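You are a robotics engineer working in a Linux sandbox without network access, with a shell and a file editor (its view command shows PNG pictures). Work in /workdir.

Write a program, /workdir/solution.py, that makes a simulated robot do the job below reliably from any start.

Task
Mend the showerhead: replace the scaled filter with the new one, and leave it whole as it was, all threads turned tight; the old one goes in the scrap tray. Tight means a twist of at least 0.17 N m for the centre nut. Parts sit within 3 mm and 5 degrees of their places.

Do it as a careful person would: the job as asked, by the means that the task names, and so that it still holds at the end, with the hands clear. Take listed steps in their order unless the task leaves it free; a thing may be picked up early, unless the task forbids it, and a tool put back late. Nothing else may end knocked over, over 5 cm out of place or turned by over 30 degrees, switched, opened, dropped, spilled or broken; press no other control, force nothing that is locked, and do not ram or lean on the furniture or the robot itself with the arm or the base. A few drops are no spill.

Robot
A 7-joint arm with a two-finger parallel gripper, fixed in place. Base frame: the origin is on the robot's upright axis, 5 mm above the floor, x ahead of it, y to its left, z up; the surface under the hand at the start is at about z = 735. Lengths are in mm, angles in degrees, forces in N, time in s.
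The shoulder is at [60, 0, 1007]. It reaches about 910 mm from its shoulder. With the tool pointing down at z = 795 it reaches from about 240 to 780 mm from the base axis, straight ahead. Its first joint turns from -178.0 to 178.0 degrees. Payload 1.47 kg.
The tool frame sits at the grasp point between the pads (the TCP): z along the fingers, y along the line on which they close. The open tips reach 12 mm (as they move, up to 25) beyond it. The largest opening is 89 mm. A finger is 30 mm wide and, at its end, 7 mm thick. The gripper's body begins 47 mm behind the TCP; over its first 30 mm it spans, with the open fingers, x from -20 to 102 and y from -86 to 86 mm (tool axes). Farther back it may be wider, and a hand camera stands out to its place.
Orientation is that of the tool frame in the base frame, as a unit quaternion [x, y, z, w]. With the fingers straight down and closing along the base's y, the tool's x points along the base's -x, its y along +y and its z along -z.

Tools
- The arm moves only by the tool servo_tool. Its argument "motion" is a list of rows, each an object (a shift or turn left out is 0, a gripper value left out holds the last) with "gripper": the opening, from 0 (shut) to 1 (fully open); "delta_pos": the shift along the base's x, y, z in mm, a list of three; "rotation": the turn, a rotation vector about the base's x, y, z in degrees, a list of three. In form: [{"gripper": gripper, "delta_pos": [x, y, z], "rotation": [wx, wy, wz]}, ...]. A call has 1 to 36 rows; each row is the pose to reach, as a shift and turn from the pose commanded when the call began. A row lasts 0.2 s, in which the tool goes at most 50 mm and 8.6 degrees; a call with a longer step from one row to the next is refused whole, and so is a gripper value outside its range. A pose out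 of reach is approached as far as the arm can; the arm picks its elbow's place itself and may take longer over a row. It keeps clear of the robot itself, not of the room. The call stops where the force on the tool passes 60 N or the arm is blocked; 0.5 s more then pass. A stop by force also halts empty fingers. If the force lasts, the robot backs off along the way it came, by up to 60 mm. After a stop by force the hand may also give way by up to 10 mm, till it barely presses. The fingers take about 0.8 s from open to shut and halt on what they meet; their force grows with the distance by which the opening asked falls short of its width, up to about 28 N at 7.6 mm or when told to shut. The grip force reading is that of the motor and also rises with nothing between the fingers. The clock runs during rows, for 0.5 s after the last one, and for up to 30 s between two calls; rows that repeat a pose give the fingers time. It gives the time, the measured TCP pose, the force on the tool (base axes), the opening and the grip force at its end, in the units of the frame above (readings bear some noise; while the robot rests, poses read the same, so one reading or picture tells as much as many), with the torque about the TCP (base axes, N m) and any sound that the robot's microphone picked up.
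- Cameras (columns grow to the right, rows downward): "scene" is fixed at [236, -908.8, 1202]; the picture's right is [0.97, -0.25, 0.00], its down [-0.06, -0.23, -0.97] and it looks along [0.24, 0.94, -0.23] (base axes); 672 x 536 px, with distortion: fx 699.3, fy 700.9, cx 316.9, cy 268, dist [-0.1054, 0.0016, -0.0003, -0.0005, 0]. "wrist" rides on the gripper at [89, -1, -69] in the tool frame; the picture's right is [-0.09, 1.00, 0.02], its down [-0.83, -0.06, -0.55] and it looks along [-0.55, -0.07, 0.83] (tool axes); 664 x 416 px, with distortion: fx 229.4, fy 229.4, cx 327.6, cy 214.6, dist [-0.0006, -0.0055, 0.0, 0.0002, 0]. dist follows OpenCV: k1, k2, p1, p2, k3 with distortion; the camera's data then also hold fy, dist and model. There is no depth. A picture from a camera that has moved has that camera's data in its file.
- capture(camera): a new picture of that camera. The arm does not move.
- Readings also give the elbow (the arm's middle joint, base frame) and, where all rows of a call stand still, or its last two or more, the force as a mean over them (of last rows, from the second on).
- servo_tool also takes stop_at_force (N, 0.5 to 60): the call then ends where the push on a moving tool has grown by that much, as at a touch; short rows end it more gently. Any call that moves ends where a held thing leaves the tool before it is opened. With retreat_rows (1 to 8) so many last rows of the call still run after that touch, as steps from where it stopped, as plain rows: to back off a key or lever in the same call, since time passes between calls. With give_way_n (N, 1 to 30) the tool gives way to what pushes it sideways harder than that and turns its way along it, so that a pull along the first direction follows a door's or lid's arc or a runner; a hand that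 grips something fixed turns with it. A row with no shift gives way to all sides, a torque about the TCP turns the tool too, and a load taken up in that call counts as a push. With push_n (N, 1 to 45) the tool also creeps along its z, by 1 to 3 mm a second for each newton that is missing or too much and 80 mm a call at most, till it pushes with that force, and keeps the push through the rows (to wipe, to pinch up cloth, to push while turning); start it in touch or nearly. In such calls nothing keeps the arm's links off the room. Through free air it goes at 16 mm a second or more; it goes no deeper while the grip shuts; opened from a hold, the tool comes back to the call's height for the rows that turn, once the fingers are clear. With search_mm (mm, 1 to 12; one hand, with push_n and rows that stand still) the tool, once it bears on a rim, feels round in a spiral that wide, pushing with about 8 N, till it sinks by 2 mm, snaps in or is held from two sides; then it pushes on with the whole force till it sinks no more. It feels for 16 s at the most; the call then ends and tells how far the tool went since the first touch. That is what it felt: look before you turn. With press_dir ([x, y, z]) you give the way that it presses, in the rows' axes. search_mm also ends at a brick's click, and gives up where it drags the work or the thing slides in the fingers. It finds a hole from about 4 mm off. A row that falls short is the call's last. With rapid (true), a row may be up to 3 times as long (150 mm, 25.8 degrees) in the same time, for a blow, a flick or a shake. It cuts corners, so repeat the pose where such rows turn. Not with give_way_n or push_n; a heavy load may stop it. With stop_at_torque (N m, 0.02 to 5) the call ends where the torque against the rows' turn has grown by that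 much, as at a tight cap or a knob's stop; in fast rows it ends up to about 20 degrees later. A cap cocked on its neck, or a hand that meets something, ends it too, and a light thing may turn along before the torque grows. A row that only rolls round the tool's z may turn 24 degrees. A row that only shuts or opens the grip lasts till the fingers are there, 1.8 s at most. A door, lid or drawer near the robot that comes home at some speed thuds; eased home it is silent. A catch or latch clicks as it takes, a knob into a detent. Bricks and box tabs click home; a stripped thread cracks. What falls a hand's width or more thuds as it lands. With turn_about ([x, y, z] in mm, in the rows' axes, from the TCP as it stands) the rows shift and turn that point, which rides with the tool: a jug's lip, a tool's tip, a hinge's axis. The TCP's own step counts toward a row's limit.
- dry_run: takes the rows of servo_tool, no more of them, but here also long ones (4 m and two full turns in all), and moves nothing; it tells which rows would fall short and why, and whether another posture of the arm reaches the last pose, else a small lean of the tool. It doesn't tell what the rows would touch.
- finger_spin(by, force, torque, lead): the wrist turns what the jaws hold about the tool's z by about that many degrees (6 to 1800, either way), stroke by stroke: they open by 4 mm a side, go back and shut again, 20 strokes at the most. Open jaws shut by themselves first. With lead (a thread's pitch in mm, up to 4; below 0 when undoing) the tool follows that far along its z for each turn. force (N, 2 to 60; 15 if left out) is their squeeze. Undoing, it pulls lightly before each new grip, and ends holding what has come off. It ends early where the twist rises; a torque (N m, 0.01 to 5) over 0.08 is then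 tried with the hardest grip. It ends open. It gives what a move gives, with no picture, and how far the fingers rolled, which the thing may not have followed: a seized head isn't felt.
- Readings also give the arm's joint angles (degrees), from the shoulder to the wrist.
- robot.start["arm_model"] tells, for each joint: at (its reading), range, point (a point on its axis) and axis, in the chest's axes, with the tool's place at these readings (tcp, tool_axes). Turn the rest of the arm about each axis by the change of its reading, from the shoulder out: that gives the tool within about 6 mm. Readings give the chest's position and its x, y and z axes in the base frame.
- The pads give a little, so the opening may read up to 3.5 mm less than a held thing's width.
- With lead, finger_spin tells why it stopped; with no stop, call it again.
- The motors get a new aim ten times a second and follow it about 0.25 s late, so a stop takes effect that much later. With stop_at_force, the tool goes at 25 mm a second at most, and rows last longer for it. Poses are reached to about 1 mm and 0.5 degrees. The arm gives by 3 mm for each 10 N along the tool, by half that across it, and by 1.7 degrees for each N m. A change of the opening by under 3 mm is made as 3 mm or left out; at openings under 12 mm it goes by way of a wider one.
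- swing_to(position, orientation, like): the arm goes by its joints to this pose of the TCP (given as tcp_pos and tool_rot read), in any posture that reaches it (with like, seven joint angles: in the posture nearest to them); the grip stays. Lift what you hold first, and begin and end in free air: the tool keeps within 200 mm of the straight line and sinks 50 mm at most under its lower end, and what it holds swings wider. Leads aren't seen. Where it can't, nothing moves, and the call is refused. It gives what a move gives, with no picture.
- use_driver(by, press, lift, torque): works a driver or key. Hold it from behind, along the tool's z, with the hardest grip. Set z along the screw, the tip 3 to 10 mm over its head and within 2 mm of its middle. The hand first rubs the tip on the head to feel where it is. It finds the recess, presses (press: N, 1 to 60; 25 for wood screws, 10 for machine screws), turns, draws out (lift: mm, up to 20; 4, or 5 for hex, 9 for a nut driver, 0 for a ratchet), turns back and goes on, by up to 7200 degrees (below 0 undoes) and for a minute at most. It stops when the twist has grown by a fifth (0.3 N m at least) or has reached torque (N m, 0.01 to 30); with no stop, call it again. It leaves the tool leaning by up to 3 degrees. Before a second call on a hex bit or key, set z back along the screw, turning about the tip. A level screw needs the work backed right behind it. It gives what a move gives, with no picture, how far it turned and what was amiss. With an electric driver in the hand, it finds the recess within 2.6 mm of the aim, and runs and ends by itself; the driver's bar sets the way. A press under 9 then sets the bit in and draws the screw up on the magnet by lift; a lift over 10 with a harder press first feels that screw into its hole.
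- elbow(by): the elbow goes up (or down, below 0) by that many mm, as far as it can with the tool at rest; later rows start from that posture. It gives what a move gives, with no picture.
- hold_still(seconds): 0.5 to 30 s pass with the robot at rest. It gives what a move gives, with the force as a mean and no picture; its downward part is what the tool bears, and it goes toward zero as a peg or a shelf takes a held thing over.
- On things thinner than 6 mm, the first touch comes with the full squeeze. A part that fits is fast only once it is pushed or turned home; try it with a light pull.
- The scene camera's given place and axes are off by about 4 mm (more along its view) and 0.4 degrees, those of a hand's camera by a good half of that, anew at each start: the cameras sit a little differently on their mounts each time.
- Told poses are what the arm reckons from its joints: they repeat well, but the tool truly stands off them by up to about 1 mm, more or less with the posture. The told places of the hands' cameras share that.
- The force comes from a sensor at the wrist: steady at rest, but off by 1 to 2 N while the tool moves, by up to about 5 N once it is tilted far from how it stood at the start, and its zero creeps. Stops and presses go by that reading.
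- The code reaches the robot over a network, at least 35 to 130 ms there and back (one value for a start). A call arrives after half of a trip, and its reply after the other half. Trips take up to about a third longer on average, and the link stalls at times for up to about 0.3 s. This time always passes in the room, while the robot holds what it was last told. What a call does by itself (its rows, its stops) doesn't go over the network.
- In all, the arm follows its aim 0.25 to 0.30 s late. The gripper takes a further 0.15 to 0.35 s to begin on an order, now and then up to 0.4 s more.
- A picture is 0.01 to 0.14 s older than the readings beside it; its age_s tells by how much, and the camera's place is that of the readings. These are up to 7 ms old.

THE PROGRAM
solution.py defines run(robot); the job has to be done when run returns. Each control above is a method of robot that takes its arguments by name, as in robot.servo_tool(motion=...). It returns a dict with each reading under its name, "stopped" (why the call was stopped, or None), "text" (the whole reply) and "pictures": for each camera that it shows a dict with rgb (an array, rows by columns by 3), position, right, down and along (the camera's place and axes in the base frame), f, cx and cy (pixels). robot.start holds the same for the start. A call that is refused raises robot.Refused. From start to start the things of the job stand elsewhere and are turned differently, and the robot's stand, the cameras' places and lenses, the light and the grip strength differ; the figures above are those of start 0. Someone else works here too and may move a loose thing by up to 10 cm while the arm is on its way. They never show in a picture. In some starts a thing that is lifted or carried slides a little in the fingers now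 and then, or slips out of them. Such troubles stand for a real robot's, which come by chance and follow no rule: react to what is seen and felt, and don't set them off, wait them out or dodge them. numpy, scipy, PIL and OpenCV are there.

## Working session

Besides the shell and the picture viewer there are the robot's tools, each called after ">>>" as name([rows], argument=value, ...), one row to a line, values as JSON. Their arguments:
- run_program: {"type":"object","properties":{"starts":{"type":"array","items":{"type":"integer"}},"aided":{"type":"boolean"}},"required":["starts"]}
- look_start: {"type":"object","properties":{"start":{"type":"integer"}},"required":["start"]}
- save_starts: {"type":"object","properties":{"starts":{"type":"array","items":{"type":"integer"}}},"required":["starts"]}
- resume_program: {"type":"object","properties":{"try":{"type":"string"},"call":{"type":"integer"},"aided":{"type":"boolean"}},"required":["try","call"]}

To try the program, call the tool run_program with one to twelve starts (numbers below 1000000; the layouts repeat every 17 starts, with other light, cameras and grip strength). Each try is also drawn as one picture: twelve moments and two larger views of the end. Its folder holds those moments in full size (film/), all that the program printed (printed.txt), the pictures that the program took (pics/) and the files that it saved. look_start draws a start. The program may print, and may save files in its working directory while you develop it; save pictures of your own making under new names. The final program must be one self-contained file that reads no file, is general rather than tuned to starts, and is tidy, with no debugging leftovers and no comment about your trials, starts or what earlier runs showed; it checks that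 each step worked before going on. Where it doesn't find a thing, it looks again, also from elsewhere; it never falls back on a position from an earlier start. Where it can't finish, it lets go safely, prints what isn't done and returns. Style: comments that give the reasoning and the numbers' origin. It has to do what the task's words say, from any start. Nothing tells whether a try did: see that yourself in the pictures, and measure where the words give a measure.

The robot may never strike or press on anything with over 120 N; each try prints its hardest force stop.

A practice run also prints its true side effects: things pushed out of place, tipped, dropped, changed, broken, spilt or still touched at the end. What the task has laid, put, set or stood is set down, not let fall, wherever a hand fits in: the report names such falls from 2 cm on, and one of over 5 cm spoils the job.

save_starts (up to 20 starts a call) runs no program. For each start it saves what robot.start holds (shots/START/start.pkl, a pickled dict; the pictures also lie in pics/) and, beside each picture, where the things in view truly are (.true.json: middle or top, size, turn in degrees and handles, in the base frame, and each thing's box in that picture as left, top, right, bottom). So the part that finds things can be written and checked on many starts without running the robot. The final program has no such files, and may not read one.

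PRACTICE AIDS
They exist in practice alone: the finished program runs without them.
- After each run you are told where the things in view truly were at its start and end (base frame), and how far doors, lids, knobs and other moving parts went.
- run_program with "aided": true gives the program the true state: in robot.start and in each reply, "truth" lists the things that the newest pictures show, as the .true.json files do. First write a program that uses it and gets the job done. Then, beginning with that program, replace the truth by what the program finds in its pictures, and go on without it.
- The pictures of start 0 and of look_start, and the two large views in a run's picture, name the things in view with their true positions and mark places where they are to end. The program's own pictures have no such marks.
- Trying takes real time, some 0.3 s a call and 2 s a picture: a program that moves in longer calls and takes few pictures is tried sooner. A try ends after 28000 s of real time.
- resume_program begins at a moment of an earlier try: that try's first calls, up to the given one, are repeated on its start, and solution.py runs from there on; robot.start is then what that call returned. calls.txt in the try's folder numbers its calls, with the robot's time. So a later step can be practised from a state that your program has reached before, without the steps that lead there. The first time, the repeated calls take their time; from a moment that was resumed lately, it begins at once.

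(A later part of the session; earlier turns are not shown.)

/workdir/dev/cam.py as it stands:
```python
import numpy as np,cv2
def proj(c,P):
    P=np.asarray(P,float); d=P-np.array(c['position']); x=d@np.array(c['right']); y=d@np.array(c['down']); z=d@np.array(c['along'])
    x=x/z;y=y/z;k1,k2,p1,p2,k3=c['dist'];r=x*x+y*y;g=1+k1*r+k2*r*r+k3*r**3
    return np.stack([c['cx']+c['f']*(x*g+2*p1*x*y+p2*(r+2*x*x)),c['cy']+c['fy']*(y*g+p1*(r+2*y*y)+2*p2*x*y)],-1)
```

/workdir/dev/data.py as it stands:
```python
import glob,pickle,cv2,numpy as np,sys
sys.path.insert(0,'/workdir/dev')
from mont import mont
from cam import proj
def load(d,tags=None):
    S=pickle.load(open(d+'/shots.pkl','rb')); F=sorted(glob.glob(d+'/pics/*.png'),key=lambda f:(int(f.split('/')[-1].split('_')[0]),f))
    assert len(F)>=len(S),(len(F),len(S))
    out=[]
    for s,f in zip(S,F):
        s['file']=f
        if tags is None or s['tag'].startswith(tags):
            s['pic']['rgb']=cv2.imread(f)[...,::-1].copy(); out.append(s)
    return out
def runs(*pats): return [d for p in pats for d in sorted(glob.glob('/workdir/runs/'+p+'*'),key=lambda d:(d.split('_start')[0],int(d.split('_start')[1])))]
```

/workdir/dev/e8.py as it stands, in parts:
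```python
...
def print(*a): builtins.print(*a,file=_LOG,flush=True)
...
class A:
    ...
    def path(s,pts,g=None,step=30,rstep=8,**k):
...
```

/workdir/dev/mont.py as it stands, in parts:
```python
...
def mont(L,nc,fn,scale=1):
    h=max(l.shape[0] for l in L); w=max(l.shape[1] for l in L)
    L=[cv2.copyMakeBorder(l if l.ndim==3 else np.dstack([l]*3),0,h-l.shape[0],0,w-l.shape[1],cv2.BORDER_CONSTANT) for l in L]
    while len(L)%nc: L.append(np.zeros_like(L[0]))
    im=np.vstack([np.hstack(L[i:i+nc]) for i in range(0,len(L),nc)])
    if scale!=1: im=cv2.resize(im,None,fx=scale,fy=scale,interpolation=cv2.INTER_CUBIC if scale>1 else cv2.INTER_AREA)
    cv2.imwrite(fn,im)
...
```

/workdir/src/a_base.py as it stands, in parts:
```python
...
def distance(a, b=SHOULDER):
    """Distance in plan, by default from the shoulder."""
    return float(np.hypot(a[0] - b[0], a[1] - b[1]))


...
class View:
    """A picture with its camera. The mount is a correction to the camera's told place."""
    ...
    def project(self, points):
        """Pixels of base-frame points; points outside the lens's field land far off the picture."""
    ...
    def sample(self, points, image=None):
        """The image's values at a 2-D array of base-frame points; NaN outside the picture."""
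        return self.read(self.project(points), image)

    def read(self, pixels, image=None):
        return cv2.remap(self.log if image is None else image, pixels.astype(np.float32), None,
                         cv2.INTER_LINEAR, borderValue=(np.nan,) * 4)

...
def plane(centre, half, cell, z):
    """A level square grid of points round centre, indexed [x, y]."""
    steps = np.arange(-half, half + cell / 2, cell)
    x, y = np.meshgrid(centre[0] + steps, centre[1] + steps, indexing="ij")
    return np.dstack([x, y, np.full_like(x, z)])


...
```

```bash
cd /workdir && cat dev/e8.py && cat dev/e9.py && ls runs | head -100 && ls dev
```

```text
import numpy as np, cv2, pickle, builtins
from scipy.spatial.transform import Rotation as Rot
from scipy import ndimage
_LOG=open('log.txt','w')
def print(*a): builtins.print(*a,file=_LOG,flush=True)
def unit(a): return np.array([np.cos(np.radians(a)),np.sin(np.radians(a))])
def azim(p): return np.degrees(np.arctan2(p[1],p[0]-60))
def rot(h,lean=0): return Rot.from_euler('ZYX',[h,-lean,180],degrees=True)
def reach(w): return 12+np.sqrt(55**2-(35.465-(89-w)/2)**2)-42.039
PARTS=('filter','spray face','centre nut','spreader disc','scaled filter')
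HAND=np.array([(x,y,-25) for x in(-15,0,15) for y in np.linspace(-48,48,9)]+[(x,y,25) for x in(-12,12) for y in (-80,-65,65,80)]+[(x,y,40) for x in(-30,0,30) for y in np.linspace(-62,62,7)]+[(x,y,55) for x in(55,75,95,112) for y in(-18,0,18)]+[(-57,y,72) for y in(-18,0,18)],float)
class A:
    def __init__(s,robot):
        s.r=robot; s.last=robot.start; s.truth={}; s.upd(robot.start); s.n=0; s.p=np.array(s.last['tcp_pos']); s.h=180; s.pics=[]
        for c in ('scene','wrist'): s.keep('start_'+c,robot.start,c)
    def upd(s,r):
        for t in r.get('truth',[]):
            o=s.truth.get(t['name'])
            if o and t['name']!=getattr(s,'held',None) and np.linalg.norm(np.subtract(o.get('centre',o.get('top')),t.get('centre',t.get('top'))))>5: print('MOVED',t['name'],o.get('centre'),t.get('centre'),t.get('tilt'),'tcp',s.last['tcp_pos'],'t',s.last['t'])
            s.truth[t['name']]=t
    def keep(s,tag,r,c):
        p=dict(r['pictures'][c]); p['rgb']=None
        s.pics.append(dict(tag=tag,cam=c,pic=p,truth=dict(s.truth),state={k:v for k,v in s.last.items() if k not in('pictures','truth')})); pickle.dump(s.pics,open('shots.pkl','wb'))
    def snap(s,tag,c='wrist'):
        r=s.r.capture(camera=c); s.upd(r); s.keep(tag,r,c)
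    def path(s,pts,g=None,step=30,rstep=8,**k):
        rows=[];q=np.r_[s.p,s.h]
        for t in pts:
            t=np.array(t,float); n=int(max(1,np.ceil(np.linalg.norm((t-q)[:3])/step),np.ceil(abs(t[3]-q[3])/rstep)))
            rows+=[q+(t-q)*i/n for i in range(1,n+1)]; q=t
        while rows:
            m=36
            while abs(rows[:m][-1][3]-s.h)>175: m-=1
            ch,rows=rows[:m],rows[m:]
            r=s.r.servo_tool(motion=[dict(delta_pos=(q[:3]-s.p).tolist(),rotation=[0,0,float(q[3]-s.h)],**({} if g is None else {'gripper':min(1,g/89)})) for q in ch],**k); s.last=r
            s.p=ch[-1][:3]; s.h=ch[-1][3]
            ex=[l for l in r['text'].split('\n') if l.split(':')[0] not in('t','tcp_pos','tool_rot','contact_force','torque','opening','gripper_force','joint angles','elbow','chest position','chest axes','mean force',"joints allow a turn about the tool's z of",'stops so far') and 'as was asked' not in l]
            if ex: print('EXTRA',r['t'],r['tcp_pos'],r['opening'],ex)
            if r['stopped']:
                s.p=np.array(r['tcp_pos']); x=Rot.from_quat(r['tool_rot']).apply([1,0,0]); s.h+=(np.degrees(np.arctan2(x[1],x[0]))-s.h+180)%360-180; break
        return r
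    def to(s,xy=None,z=None,h=None,**k):
        return s.path([[*(s.p[:2] if xy is None else xy),s.p[2] if z is None else z,s.h if h is None else h]],**k)
    def hmap(s,skip=()):
        X,Y=np.meshgrid(np.arange(-100,1200,5.),np.arange(-1100,1100,5.),indexing='ij'); H=np.zeros(X.shape)+s.T
        def box(c,size,yaw,top):
            u=unit(yaw); a=(X-c[0])*u[0]+(Y-c[1])*u[1]; b=-(X-c[0])*u[1]+(Y-c[1])*u[0]
            m=(abs(a)<size[0]/2)&(abs(b)<size[1]/2) if abs(size[0]-size[1])>4 else np.hypot(a,b)<size[0]/2
            H[m]=np.maximum(H[m],top if np.isscalar(top) else top(b[m]))
        for n,t in s.truth.items():
            if n in skip or n=='scrap': continue
            box(t['centre'],t['size'],t['yaw'],t['foot_top_z'][1] if n!='leaflet' else (lambda b:s.T+np.minimum(281,20+(b+t['size'][1]/2)*1.6)))
        u=unit(s.yaw); box(s.c+75*u,(240,95),s.yaw,s.T+12); box(s.c+100*u,(160,65),s.yaw,s.T+45); box(s.c+115*u,(40,65),s.yaw,s.T+60); 
        if 'stud' not in skip: box(s.c,(58,58),0,s.T+90)
        return ndimage.maximum_filter(H,5)
    def need(s,H,xy,h,low=-25):
        u=unit(h); P=np.vstack([HAND,[(x,y,low) for x in(-22,0,22) for y in(-22,0,22)]]); q=xy+P[:,:1]*u+P[:,1:2]*[u[1],-u[0]]
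        return (H[((q[:,0]+102)/5).astype(int),((q[:,1]+1102)/5).astype(int)]-P[:,2]).max()
    def best(s,xy,z,skip,pref):
        H=s.hmap(skip); hs=azim(xy)+np.arange(-140,141,10.); n=np.array([s.need(H,xy,h) for h in hs]); n=ndimage.maximum_filter1d(n,3)
        i=np.argmin(np.maximum(n-z,0)*100+abs(hs-pref)); return hs[i],n[i]-z
    def travel(s,xy,z,h,low=-25):
        H=s.hmap([s.held]); a=np.r_[s.p[:2],s.h]; b=np.r_[xy,h]
        top=max(s.p[2],z,max(s.need(H,q[:2],q[2],low) for q in np.linspace(a,b,40))+12)
        s.to(z=top); s.inhand('up'); s.to(xy,top,h); s.inhand('over'); s.to(z=z)
    def inhand(s,tag):
        if s.held:
            s.snap(tag+' '+s.held); t=s.truth[s.held]; d=Rot.from_quat(s.last['tool_rot']).inv().apply(np.subtract(t['centre'],s.last['tcp_pos']))
            if tag=='grip': s.d0=d
            elif np.linalg.norm(d-s.d0)>1.9 or t['tilt']>1:
                print('SLIP',tag,s.held,np.round(d-s.d0,1),'tilt',t['tilt'],t['centre'],'tcp',s.last['tcp_pos'],'o',s.last['opening'],'t',s.last['t']); s.d0=d
                if s.last['opening']<15:
                    s.r.hold_still(seconds=3); s.to(z=900,g=89); s.snap('lost'); s.snap('lost','scene'); print('LOST',s.truth[s.held]); raise StopIteration
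    def fine(s,xy,z0,z1):
        for z in np.linspace(z0,z1,4):
            e=xy-s.last['tcp_pos'][:2]; s.to(s.p[:2]+e*.8,z)
        print('fine',np.round(xy-s.last['tcp_pos'][:2],1))
def run(robot):
    try: go(robot)
    except StopIteration: pass
def go(robot):
    a=A(robot); a.held=None; F=a.truth['spray face']; a.c=c=np.array(F['centre'][:2]); a.yaw=F['yaw']; a.T=T=a.truth['filter']['foot_top_z'][0]; az=azim(c); top=F['foot_top_z'][1]
    d=a.p[:2]-[60,0]; a.to([60,0]+d*min(1,520/np.linalg.norm(d)),1185)
    def fly(a,Q):
        for k in range(0,len(Q),18):
            ch=Q[k:k+18]; R0=rot(a.h,a.l)
            a.last=robot.servo_tool(motion=[dict(gripper=0.15,delta_pos=(q[:3]-a.p).tolist(),rotation=(rot(q[3],q[4])*R0.inv()).as_rotvec(degrees=True).tolist()) for q in ch]); a.p=ch[-1][:3]; a.h,a.l=ch[-1][3:]
            if a.last['stopped'] or 'reach' in a.last['text']: print('FLY',a.last['text'][-200:])
    def polar(r,b,h,l):
        q0=np.array([np.linalg.norm(a.p[:2]-[60,0]),azim(a.p),a.h,a.l]); q1=np.array([r,b,h,l]); d=abs(q1-q0); n=int(max(d[0]/30,d[1]/3,np.hypot(d[2],d[3])/7.5))+1
        fly(a,[np.r_[[60,0]+q[0]*unit(q[1]),1185,q[2],q[3]] for q in np.linspace(q0,q1,n+1)[1:]])
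    j0=a.last['joint angles']; a.l=0; b=azim(a.p); a.h=180 if j0[6]<0 else -180
    polar(450,b,b,0); j1=a.last['joint angles']; a.last=robot.elbow(by=300); print(j0,j1,a.last['joint angles'],a.last['tcp_pos'],a.last['text'][-90:])
    for r,das in ((340,(-46,-23,0,23,46)),(670,(30,18,6,-6,-18,-30))):
        for da in das:
            b=az-4+da; polar(r,b,b,30); a.snap('survey')
    a.snap('survey','scene')
    polar(500,az,az,0); j1=a.last['joint angles']; a.last=robot.elbow(by=300); print(j1,a.last['joint angles']); a.to(g=89)
    print([(n,t.get('centre')) for n,t in a.truth.items() if n not in PARTS])
    for n,t in a.truth.items():
        if 'bin' in n and np.linalg.norm(t['centre'][:2]-c)<260: return
    H=a.hmap(PARTS+('stud',)); hs=az+np.arange(-140,141,10.); ok=np.array([a.need(H,c,h)<top+20 for h in hs]); best=max(((min(j-i,17)*10-abs(i+j-28)*.1,i,j) for i in range(29) for j in range(i,min(29,i+18)) if ok[i:j+1].all()))
    h0,h1=hs[best[1]],hs[best[2]]; print('range',h0-az,h1-az); hm=(h0+h1)/2
    a.to(c,1080,hm)
    for z,hh in ((top+130,(hm,h0,h1)),(top+65,(h1,hm,h0))):
        for h in hh: a.to(c-(z-top-65)*.3*unit(h),z,h); a.snap('cal')
    a.to(g=0); r=a.to(c,top+30,step=1,stop_at_force=3); print('touch',r['tcp_pos'][2]-a.truth['centre nut']['foot_top_z'][1]); a.to(z=top+55); a.to(g=40)
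    z=a.truth['centre nut']['foot_top_z'][0]+27.5; a.to(c,z); a.held='centre nut'
    for i in range(40):
        a.to(g=0); a.to(h=h1,rstep=20); z+=(h1-h0)/360
        if (i+1)*(h1-h0)>1200:
            r=a.to(c,z+3)
            if r['contact_force'][2]>-2: break
            a.to(c,z)
        a.to(g=37); a.to(h=h0,rstep=20)
    print('undone',(i+1)*(h1-h0)); a.inhand('grip')
    def low(): return a.truth[a.held]['foot_top_z'][0]-a.last['tcp_pos'][2]
    spots={}
    def park(xy=None,floor=T):
        n=a.held; lo=low()
        if xy is None:
            H=ndimage.maximum_filter(a.hmap([n]),15)
            C=[c+r*unit(b) for r in range(100,300,20) for b in range(0,360,15)]
            xy=next(p for p in C if 380<np.linalg.norm(p-[60,0])<680 and H[int((p[0]+102)/5),int((p[1]+1102)/5)]==T and a.best(p,T+26,[n],hm)[1]<=0)
        h=a.best(xy,floor-lo,[n,'scrap tray'],hm)[0]; spots[n]=h
        a.travel(xy,floor-lo+12,h,lo); a.inhand('down'); a.to(z=floor-lo-8,step=1.5,stop_at_force=3); a.to(g=a.last['opening']+14); a.to(z=a.p[2]+45); a.to(g=89); a.snap('parked '+n); a.held=None
    def take(n,depth,h,head):
        for k in range(3):
            t=a.truth[n]; xy=np.array(t['centre'][:2]); tp=t['foot_top_z'][1]; w=t['size'][0]
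            a.travel(xy,tp+55,h); a.snap('see '+n)
            if np.linalg.norm(a.truth[n]['centre'][:2]-xy)<3: break
        a.to(z=tp+reach(w)-depth,g=w+18,stop_at_force=5); a.snap('around '+n); a.to(g=0); a.held=n; a.inhand('grip')
        if head: a.to(z=top+15-low(),step=8); a.inhand('off')
    a.to(z=a.p[2]+10); a.inhand('off'); park()
    hh=a.best(c,T+76,PARTS+('stud',),hm)[0]
    take('spray face',15,hh,1); park(); take('spreader disc',7.5,hh,1); park(); take('scaled filter',12,hh,1); park(np.array(a.truth['scrap']['top'][:2]),T+4)
    f=a.truth['filter']
    if np.hypot(f['centre'][0]-60,f['centre'][1])>700: print('far'); return
    spots['filter']=a.best(np.array(f['centre'][:2]),T+38,['filter'],hh)[0]
    for n,dep in (('filter',12),('spreader disc',7.5),('spray face',15),('centre nut',12)):
        take(n,dep,spots[n],0); lo=low(); a.travel(c,top+22-lo,h1 if n=='centre nut' else hh,lo); a.inhand('above')
        off=np.subtract(a.truth[n]['centre'],a.last['tcp_pos'])[:2]; off=off*(np.linalg.norm(off)>1.5)
        a.fine(c-off,top+20-lo,top+12-lo); a.inhand('fine'); a.to(z=T+30-lo,step=2,stop_at_force=4); a.inhand('seated'); print(n,np.subtract(a.truth[n]['foot_top_z'],top),a.truth[n]['centre'][:2]-c)
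        if n=='centre nut': break
        a.to(g=a.last['opening']+14); a.to(z=top+60); a.to(g=89); a.snap('placed '+n); a.held=None
    a.to(h=h0,rstep=20,push_n=3); r=a.to(z=a.last['tcp_pos'][2]+3); print('pull',r['contact_force'],r['t'])
def run(robot):
    r=Spy(robot)
    try: go(r)
    finally: r.save()
def go(r):
    a=Arm(r); F=r.truth['spray face']; c=np.array(F['centre'][:2]); top=F['foot_top_z'][1]; az=bearing(c)
    def ring(rad,b,lean=30): return np.array([*(SHOULDER[:2]+rad*unit(b)),1185,b,lean])
    b=bearing(a.pose); a.go([*(SHOULDER[:2]+min(540,distance(a.pose))*unit(b)),1185,a.pose[3],0],grip=14)
    p=ring(380,b,0); p[3]=a.pose[3]; a.go(p); a.go(ring(340,b)); log(a.reading['joint angles']); a.lift_elbow(); log(a.reading['joint angles'])
    r.tag='survey'
    for b in np.arange(-66,67,22)*(1 if b<0 else -1): a.circle_to(ring(340,b)); a.look()
    if abs(az)>33: a.circle_to(ring(340,88*np.sign(az))); a.look()
    a.circle_to(ring(340,az+26)); log(a.reading['joint angles']); a.lift_elbow(); log(a.reading['joint angles'])
    for da in (26,14,2,-10,-22,-34): a.circle_to(ring(690,az+da)); a.look()
    log(a.reading['joint angles']); a.lift_elbow(); log(a.reading['joint angles'])
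    a.look_from_scene()
    for n,t in r.truth.items():
        if n not in('leaflet','scrap') and t['foot_top_z'][1]>top+90 and distance(t['centre'],c)-t['size'][0]/2<135: return
    a.circle_to(ring(520,az,0)); a.go([*c,1060,az,0],grip=89); r.tag='cal'
    for z,hh in ((top+125,(0,-120,120)),(top+55,(120,40,-40,-120))):
        for h in hh: a.go([*c,z,az+h,0]); a.look()
    log(a.reading['joint angles'])
002_start0
003_start0
005_start26
005_start33
006_start10
007_start10
008_start10
009_start10
010_start1
010_start2
011_start2
011_start3
011_start4
011_start6
011_start7
011_start8
012_start0
012_start11
012_start12
012_start13
012_start14
012_start15
012_start16
012_start26
012_start33
012_start5
012_start6
012_start9
base.py
cam.py
data.py
e1.py
e2.py
e3.py
e4.py
e5.py
e6.py
e7.py
e8.py
e9.py
hook.py
mont.py
ms.py
p.sh
t1.py
```

View /workdir/start0/pics/000_scene.png

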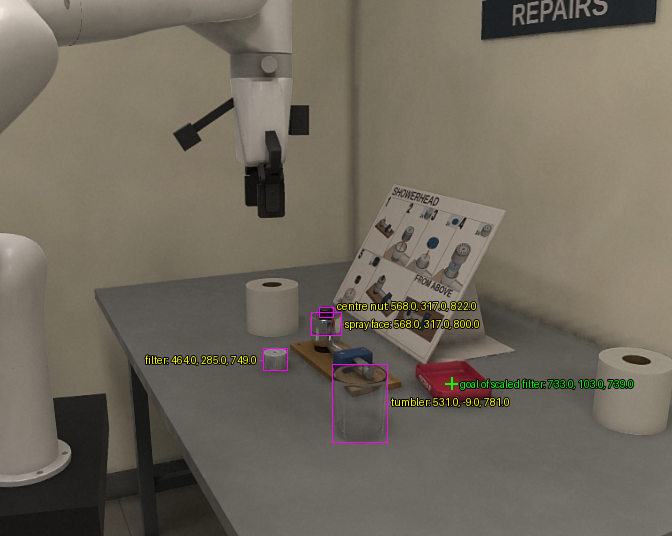

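View /workdir/start0/pics/000_wrist.png

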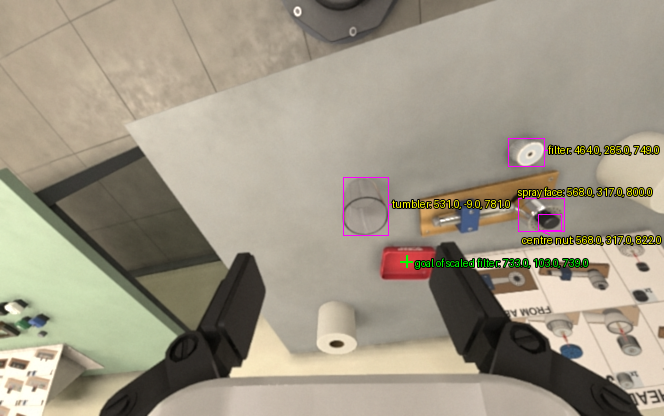

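View /workdir/tmp/m2.png

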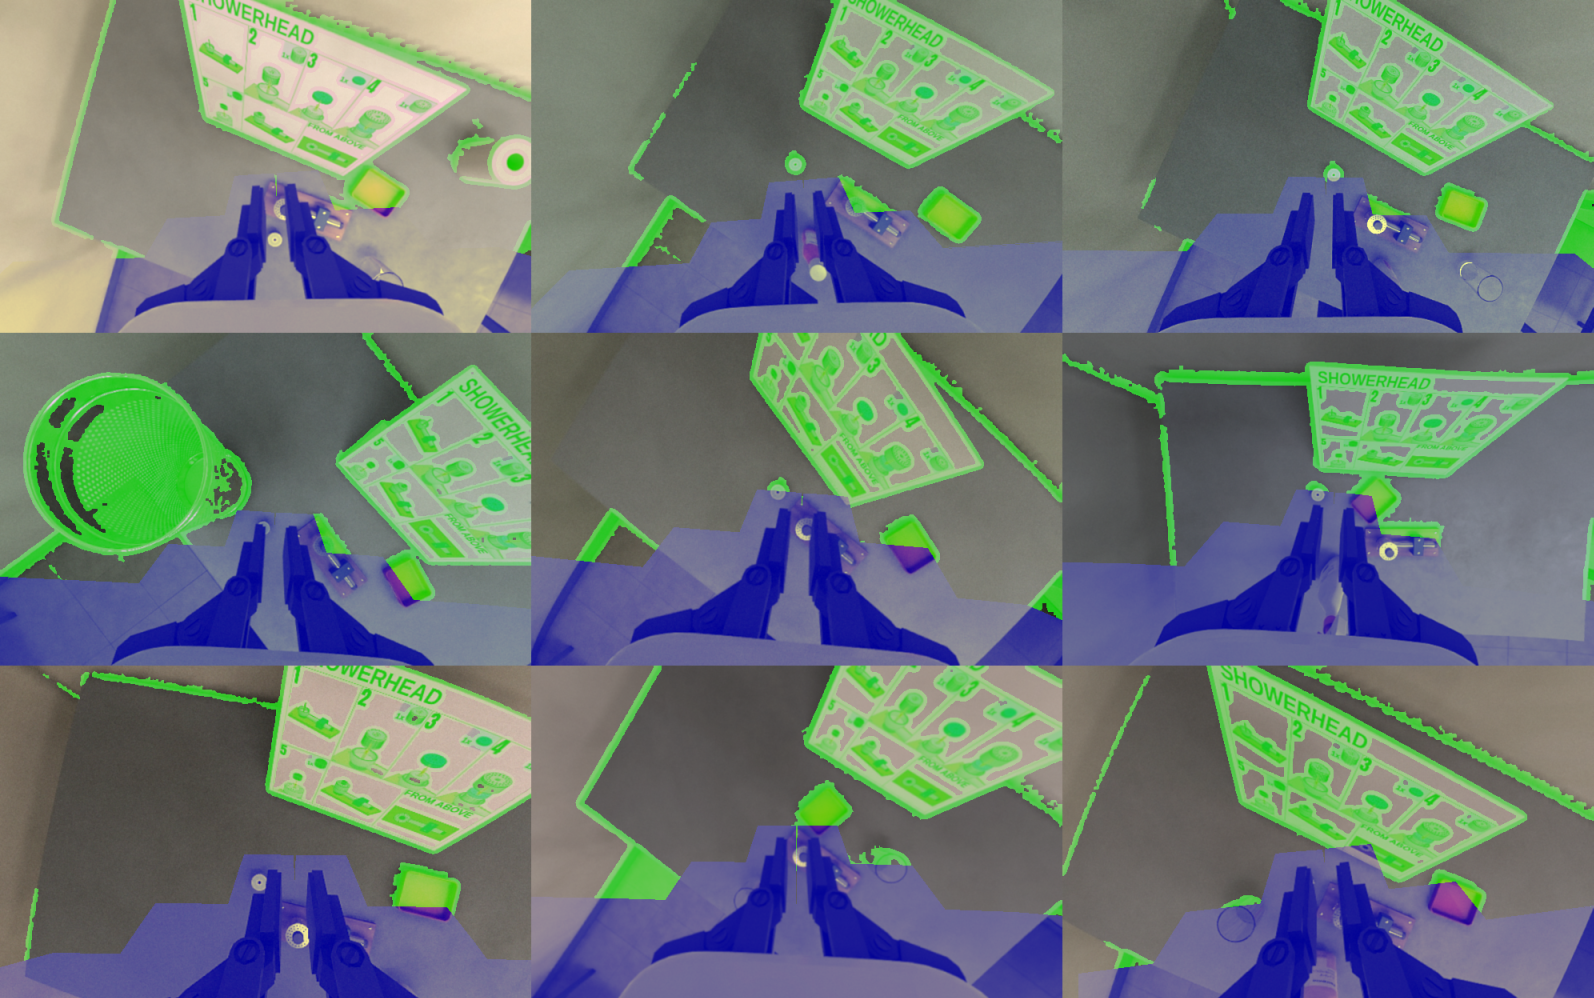

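```bash
cd /workdir && cat dev/mont.py && cat > dev/t2.py <<'EOF'
import sys,time; sys.path.insert(0,'/workdir/dev')
from data import *
for f in ('a_base',): exec(open(f'/workdir/src/{f}.py').read())
L=[]
for d in runs('010_start1','011'):
    S=[s for s in load(d,('see',)) if s['cam']=='wrist']
    print(d,[s['tag'][4:] for s in S])
    row=[]
    for s in S:
        n=s['tag'][4:]; t=s['truth'][n]; v=View(s['pic'],s['state'])
        if distance(t['centre'],v.tcp)>4: continue
        p=v.project(np.array(t['centre'],float)).astype(int)
        row.append(cv2.resize(s['pic']['rgb'][p[1]-60:p[1]+60,p[0]-60:p[0]+60,::-1],None,fx=2,fy=2,interpolation=cv2.INTER_CUBIC))
    if row: L+=(row+[row[0]*0]*7)[:7]
mont(L,7,'/workdir/tmp/m.png')
EOF
python3 dev/t2.py
```

```text
import sys,cv2,numpy as np
def mont(L,nc,fn,scale=1):
    h=max(l.shape[0] for l in L); w=max(l.shape[1] for l in L)
    L=[cv2.copyMakeBorder(l if l.ndim==3 else np.dstack([l]*3),0,h-l.shape[0],0,w-l.shape[1],cv2.BORDER_CONSTANT) for l in L]
    while len(L)%nc: L.append(np.zeros_like(L[0]))
    im=np.vstack([np.hstack(L[i:i+nc]) for i in range(0,len(L),nc)])
    if scale!=1: im=cv2.resize(im,None,fx=scale,fy=scale,interpolation=cv2.INTER_CUBIC if scale>1 else cv2.INTER_AREA)
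    cv2.imwrite(fn,im)
if __name__=='__main__':
    mont([cv2.imread(f) for f in sys.argv[3:]],int(sys.argv[1]),'/workdir/tmp/m.png',float(sys.argv[2]))
/workdir/runs/010_start1 ['spray face', 'spreader disc', 'scaled filter', 'filter', 'spreader disc', 'spray face', 'centre nut']
/workdir/runs/011_start2 ['spray face', 'spreader disc', 'scaled filter', 'filter', 'spreader disc', 'spray face', 'centre nut']
/workdir/runs/011_start3 ['spray face', 'spreader disc', 'scaled filter', 'filter', 'spreader disc', 'spray face', 'spray face', 'centre nut']
/workdir/runs/011_start4 ['spray face', 'spreader disc', 'scaled filter', 'filter', 'spreader disc', 'spray face', 'centre nut']
/workdir/runs/011_start6 []
/workdir/runs/011_start7 ['spray face', 'spreader disc', 'scaled filter', 'filter', 'spreader disc', 'spray face', 'centre nut']
/workdir/runs/011_start8 ['spray face', 'spreader disc', 'scaled filter', 'filter', 'spreader disc', 'spray face', 'centre nut']
```

View /workdir/tmp/m.png

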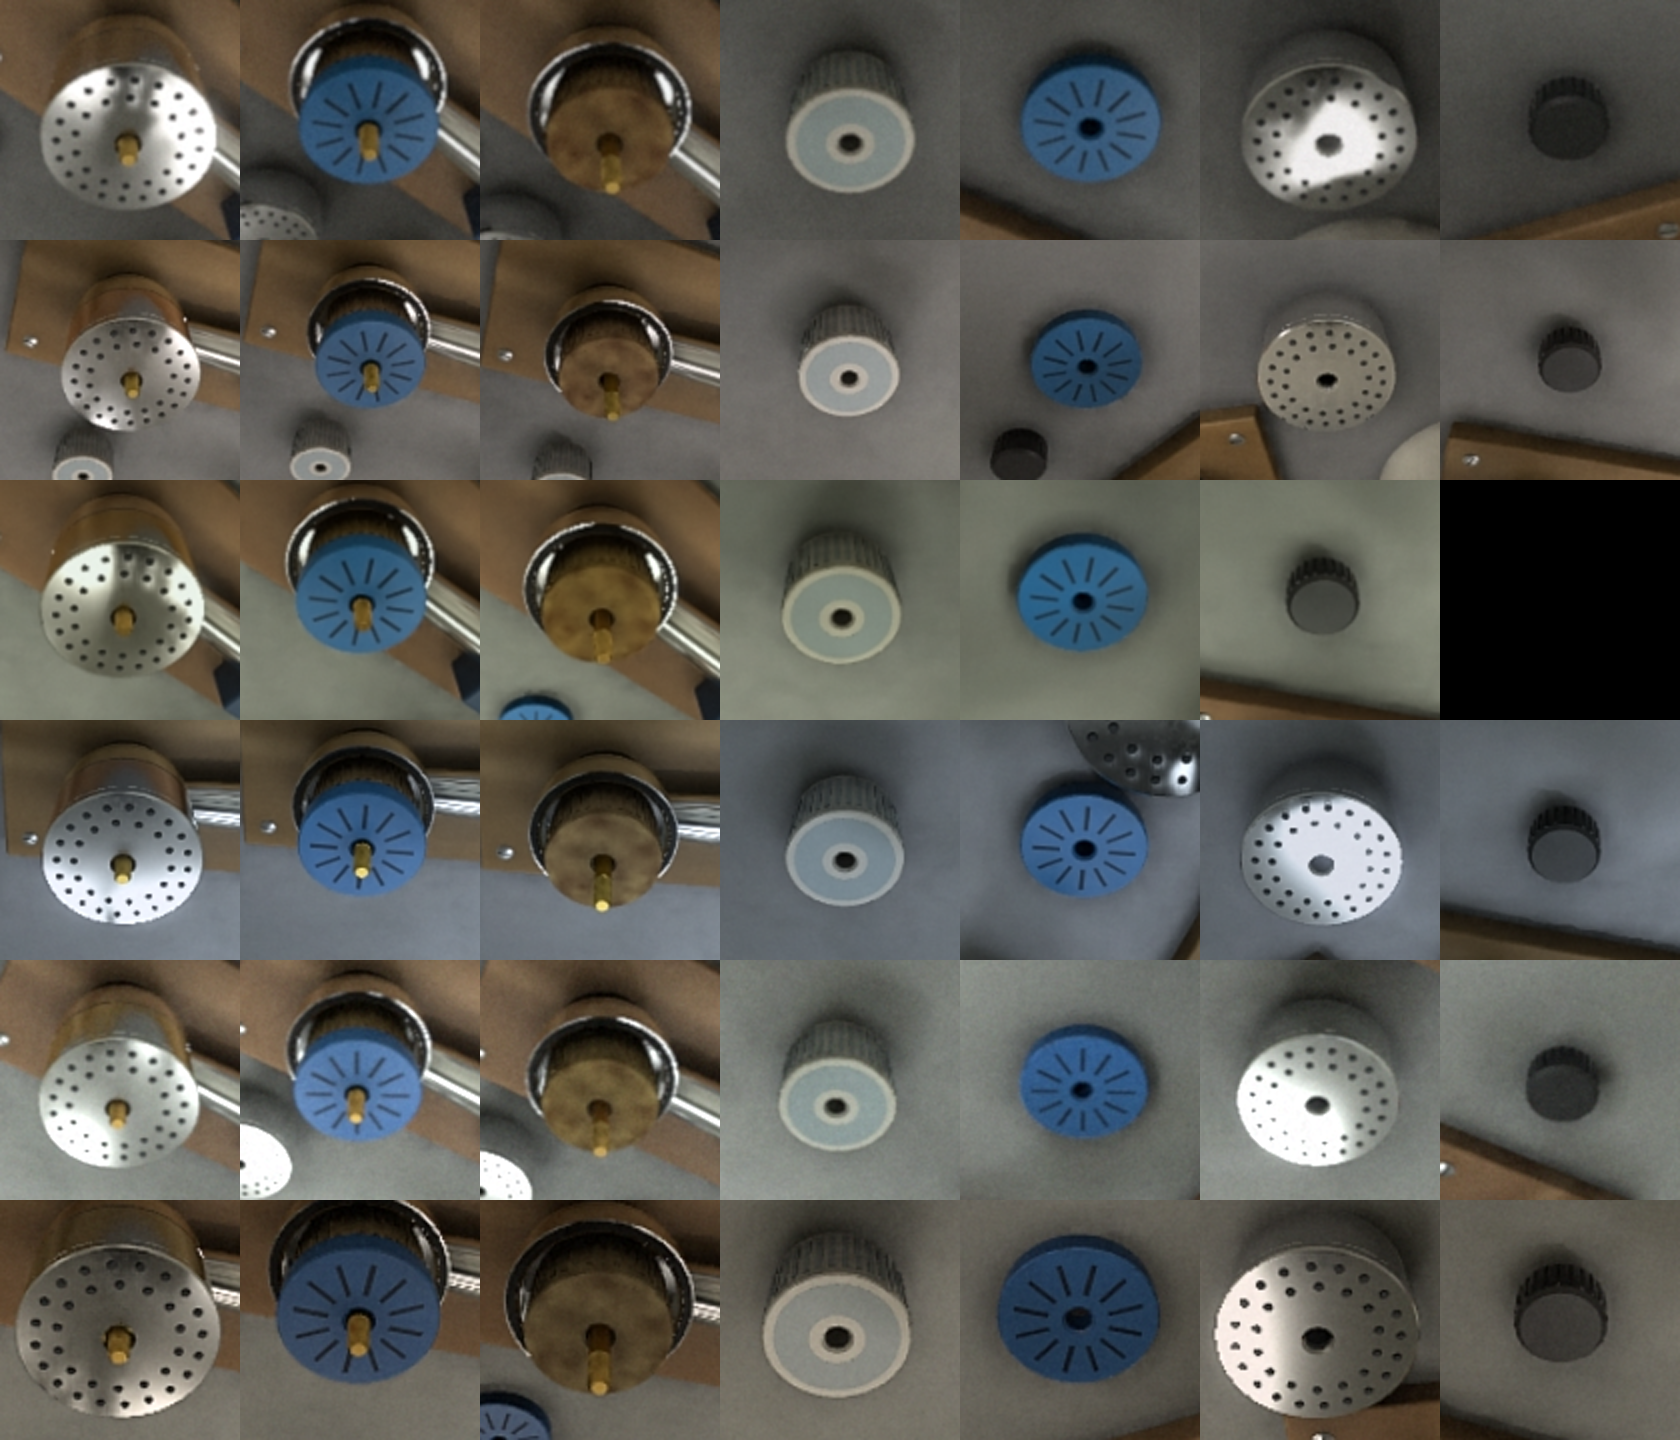

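>>> save_starts(starts=[37,38,39,40,41,42,43,44,45,46,47,48,49,50,51,52,53,54,55,56])

```text
shots/37: start.pkl, pics/000_scene.true.json, pics/000_wrist.true.json
shots/38: start.pkl, pics/000_scene.true.json, pics/000_wrist.true.json
shots/39: start.pkl, pics/000_scene.true.json, pics/000_wrist.true.json
shots/40: start.pkl, pics/000_scene.true.json, pics/000_wrist.true.json
shots/41: start.pkl, pics/000_scene.true.json, pics/000_wrist.true.json
shots/42: start.pkl, pics/000_scene.true.json, pics/000_wrist.true.json
shots/43: start.pkl, pics/000_scene.true.json, pics/000_wrist.true.json
shots/44: start.pkl, pics/000_scene.true.json, pics/000_wrist.true.json
shots/45: start.pkl, pics/000_scene.true.json, pics/000_wrist.true.json
shots/46: start.pkl, pics/000_scene.true.json, pics/000_wrist.true.json
shots/47: start.pkl, pics/000_scene.true.json, pics/000_wrist.true.json
shots/48: start.pkl, pics/000_scene.true.json, pics/000_wrist.true.json
shots/49: start.pkl, pics/000_scene.true.json, pics/000_wrist.true.json
shots/50: start.pkl, pics/000_scene.true.json, pics/000_wrist.true.json
shots/51: start.pkl, pics/000_scene.true.json, pics/000_wrist.true.json
shots/52: start.pkl, pics/000_scene.true.json, pics/000_wrist.true.json
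shots/53: start.pkl, pics/000_scene.true.json, pics/000_wrist.true.json
shots/54: start.pkl, pics/000_scene.true.json, pics/000_wrist.true.json
shots/55: start.pkl, pics/000_scene.true.json, pics/000_wrist.true.json
shots/56: start.pkl, pics/000_scene.true.json, pics/000_wrist.true.json
```

>>> save_starts(starts=[57,58,59,60,61,62,63,64,65,66,67,68,69,70,71,72,73,74,75,76])

```text
shots/57: start.pkl, pics/000_scene.true.json, pics/000_wrist.true.json
shots/58: start.pkl, pics/000_scene.true.json, pics/000_wrist.true.json
shots/59: start.pkl, pics/000_scene.true.json, pics/000_wrist.true.json
shots/60: start.pkl, pics/000_scene.true.json, pics/000_wrist.true.json
shots/61: start.pkl, pics/000_scene.true.json, pics/000_wrist.true.json
shots/62: start.pkl, pics/000_scene.true.json, pics/000_wrist.true.json
shots/63: start.pkl, pics/000_scene.true.json, pics/000_wrist.true.json
shots/64: start.pkl, pics/000_scene.true.json, pics/000_wrist.true.json
shots/65: start.pkl, pics/000_scene.true.json, pics/000_wrist.true.json
shots/66: start.pkl, pics/000_scene.true.json, pics/000_wrist.true.json
shots/67: start.pkl, pics/000_scene.true.json, pics/000_wrist.true.json
shots/68: start.pkl, pics/000_scene.true.json, pics/000_wrist.true.json
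shots/69: start.pkl, pics/000_scene.true.json, pics/000_wrist.true.json
shots/70: start.pkl, pics/000_scene.true.json, pics/000_wrist.true.json
shots/71: start.pkl, pics/000_scene.true.json, pics/000_wrist.true.json
shots/72: start.pkl, pics/000_scene.true.json, pics/000_wrist.true.json
shots/73: start.pkl, pics/000_scene.true.json, pics/000_wrist.true.json
shots/74: start.pkl, pics/000_scene.true.json, pics/000_wrist.true.json
shots/75: start.pkl, pics/000_scene.true.json, pics/000_wrist.true.json
shots/76: start.pkl, pics/000_scene.true.json, pics/000_wrist.true.json
```

```bash
cd /workdir && head -c 900 shots/40/pics/000_scene.true.json; cat > dev/t3.py <<'EOF'
import json,glob,numpy as np,collections
rows=[];names=collections.Counter();near=[]
for s in range(200):
    T={}
    for f in glob.glob(f'/workdir/shots/{s}/pics/*.true.json'):
        j=json.load(open(f)); j=j if isinstance(j,list) else j.get('things',j)
        for t in j: T[t['name']]=t
    if not all(k in T for k in('spray face','centre nut','filter')): 
        if T: print(s,'missing',list(T))
        continue
    F,N,f=T['spray face'],T['centre nut'],T['filter']; c=np.array(F['centre'][:2]); sh=np.array([60,0])
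    tr=T.get('scrap tray',F)
    rows.append([s,F['size'][0],N['size'][0],f['size'][0],f['size'][2],N['foot_top_z'][0]-F['foot_top_z'][1],F['foot_top_z'][1]-f['foot_top_z'][0],f['tilt'],np.linalg.norm(c-sh),np.linalg.norm(f['centre'][:2]-sh),np.linalg.norm(tr['centre'][:2]-sh),*tr['size'],f['foot_top_z'][0],np.linalg.norm(f['centre'][:2]-c),np.linalg.norm(tr['centre'][:2]-c)])
    for n,t in T.items():
        if n in('spray face','centre nut','filter','scrap','scrap tray','leaflet','spreader disc','scaled filter'): continue
        names[n.rstrip(' 0123456789'),round(t['size'][2],-1)]+=1
        for w,p in (('head',c),('filter',np.array(f['centre'][:2])),('tray',np.array(tr['centre'][:2]))):
            u=(p-sh)/np.linalg.norm(p-sh); d=t['centre'][:2]-p; gap=np.linalg.norm(d)-max(t['size'][:2])/2
            if (t['size'][2]>240 and (gap<130 or (d@u<0 and abs(np.cross(u,d))<200))) or gap<60: near.append((s,w,n,t['size'],int(d@u),int(np.cross(u,d)),int(gap)))
R=np.array(rows); np.set_printoptions(precision=2,suppress=True,linewidth=200)
print('s D nut f fh gap top tilt rh rf rt tray table df dt'); print(R.min(0)); print(R.max(0)); print(np.median(R,0))
print(np.unique(R[:,5],return_counts=True)); print(np.polyfit(R[:,1],R[:,6],1),np.std(R[:,6]-1.39*R[:,1]),np.mean(R[:,6]/R[:,1]),np.mean(R[:,2]/R[:,1]),np.mean(R[:,3]/R[:,1]),np.mean(R[:,4]/R[:,1]),np.corrcoef(R[:,1],R[:,11])[0,1])
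print(np.sort(R[:,9])[-12:],np.sort(R[:,10])[-12:])
print(names)
for n in near: print(n)
EOF
python3 -W ignore dev/t3.py
```

```text
{"time_s": 0.0, "things": [{"name": "filter", "centre": [687.0, -298.0, 748.0], "size": [41.0, 41.0, 27.0], "yaw": 24.0, "tilt": 0, "foot_top_z": [735.0, 762.0], "box": [220, 324, 248, 349]}, {"name": "spray face", "centre": [508.0, -358.0, 798.0], "size": [57.0, 57.0, 28.0], "yaw": -139.0, "tilt": 0, "foot_top_z": [784.0, 813.0], "box": [259, 332, 302, 367]}, {"name": "centre nut", "centre": [508.0, -358.0, 821.0], "size": [25.0, 25.0, 15.0], "yaw": 175.0, "tilt": 0, "foot_top_z": [813.0, 828.0], "box": [271, 325, 290, 342]}, {"name": "scrap", "top": [407.0, -648.0, 739.0], "size": [123.0, 91.0], "yaw": -134.0}, {"name": "brown bottle", "centre": [621.0, -102.0, 796.0], "size": [48.0, 48.0, 122.0], "yaw": 127.0, "tilt": 0, "foot_top_z": [735.0, 857.0], "box": [77, 289, 125, 378]}]}s D nut f fh gap top tilt rh rf rt tray table df dt
[  0.    54.    24.    39.    26.     0.    73.     0.   467.1  419.64 467.1   54.    54.    23.   734.    89.09   0.  ]
[ 76.    58.    26.    42.    28.     2.    79.     0.   634.99 735.51 689.18 128.    99.    29.   750.   287.84 313.83]
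[ 38.    56.    25.    40.    27.     1.    76.     0.   588.77 637.9  609.57  57.    57.    27.   739.   156.46   0.  ]
(array([0., 1., 2.]), array([31, 37,  9]))
[1.37 0.13] 0.7305457888480661 1.37305357124576 0.44944216381037266 0.7244851023458985 0.48432526375581514 -0.10977643870159062
[697.29 697.29 715.74 715.74 715.74 715.74 715.74 735.51 735.51 735.51 735.51 735.51] [634.99 652.25 656.25 656.25 660.06 660.06 660.06 667.03 667.03 683.14 689.18 689.18]
Counter({('tumbler', 90.0): 22, ('toilet roll', 100.0): 13, ('shower gel bottle', 180.0): 10, ('brown bottle', 120.0): 9, ('junior shampoo bottle', 200.0): 8, ('spray bottle', 270.0): 5, ('perforated bin', 360.0): 2, ('cream cleaner', 220.0): 2, ('emptied perforated bin', 360.0): 2})
(12, 'head', 'spray bottle', [111.0, 58.0, 270.0], -206, 24, 152)
(12, 'filter', 'spray bottle', [111.0, 58.0, 270.0], -340, -114, 304)
(12, 'tray', 'spray bottle', [111.0, 58.0, 270.0], -206, 24, 152)
(23, 'head', 'spray bottle', [111.0, 58.0, 270.0], -180, -97, 149)
(23, 'filter', 'spray bottle', [111.0, 58.0, 270.0], -334, -184, 326)
(23, 'tray', 'spray bottle', [111.0, 58.0, 270.0], -180, -97, 149)
(26, 'head', 'spray bottle', [111.0, 58.0, 270.0], -208, -26, 155)
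(26, 'filter', 'spray bottle', [111.0, 58.0, 270.0], -244, -139, 226)
(26, 'tray', 'spray bottle', [111.0, 58.0, 270.0], -273, 166, 265)
(33, 'head', 'perforated bin', [202.0, 202.0, 360.0], -189, 46, 93)
(33, 'filter', 'perforated bin', [202.0, 202.0, 360.0], -263, 83, 175)
(33, 'tray', 'perforated bin', [202.0, 202.0, 360.0], -189, 46, 93)
(43, 'filter', 'emptied perforated bin', [202.0, 202.0, 360.0], 130, 156, 103)
(60, 'head', 'spray bottle', [111.0, 58.0, 270.0], -210, -27, 156)
(60, 'filter', 'spray bottle', [111.0, 58.0, 270.0], -245, -140, 227)
(60, 'tray', 'spray bottle', [111.0, 58.0, 270.0], -210, -27, 156)
(74, 'head', 'spray bottle', [111.0, 58.0, 270.0], -180, -97, 149)
(74, 'filter', 'spray bottle', [111.0, 58.0, 270.0], -334, -184, 326)
(74, 'tray', 'spray bottle', [111.0, 58.0, 270.0], -180, -97, 149)
```

```bash
cd /workdir
cat > dev/t4.py <<'EOF'
import sys,time; sys.path.insert(0,'/workdir/dev')
from data import *
for f in ('a_base',): exec(open(f'/workdir/src/{f}.py').read())
L=[]
for d in runs('011_start4','011_start8'):
    S=[s for s in load(d,('see','grip','cal')) if s['cam']=='wrist']
    for want in ('see filter','see spreader disc','see spray face','see centre nut','grip filter','grip spreader disc','grip spray face','grip centre nut'):
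        s=[s for s in S if s['tag']==want][-1]
        n=want.split(' ',1)[1]; t=s['truth'][n]; v=View(s['pic'],s['state'])
        g=plane(t['centre'],36,.2,t['foot_top_z'][1]); im=np.nan_to_num(np.exp(v.sample(g))-8)[...,::-1]
        L.append(np.uint8(np.clip(im*(1.6 if 'nut' in n else 1),0,255)))
    print([(n,S[-1]['truth'][n]['size']) for n in ('filter','spreader disc','spray face','centre nut')])
mont(L,4,'/workdir/tmp/m.png')
L=[]
for d in runs('011_start4','011_start8','011_start2'):
    S=[s for s in load(d,('see','grip','cal','above')) if s['cam']=='wrist']
    for want in ('cal','above spray face','above centre nut'):
        s=[s for s in S if s['tag']==want][-1]; L.append(s['pic']['rgb'][...,::-1])
mont(L,3,'/workdir/tmp/m2.png',.8)
EOF
python3 dev/t4.py
```

```text
[('filter', [42.0, 42.0, 28.0]), ('spreader disc', [46.0, 46.0, 9.0]), ('spray face', [57.0, 57.0, 29.0]), ('centre nut', [26.0, 26.0, 15.0])]
[('filter', [40.0, 40.0, 27.0]), ('spreader disc', [44.0, 44.0, 9.0]), ('spray face', [55.0, 55.0, 27.0]), ('centre nut', [25.0, 25.0, 14.0])]
```

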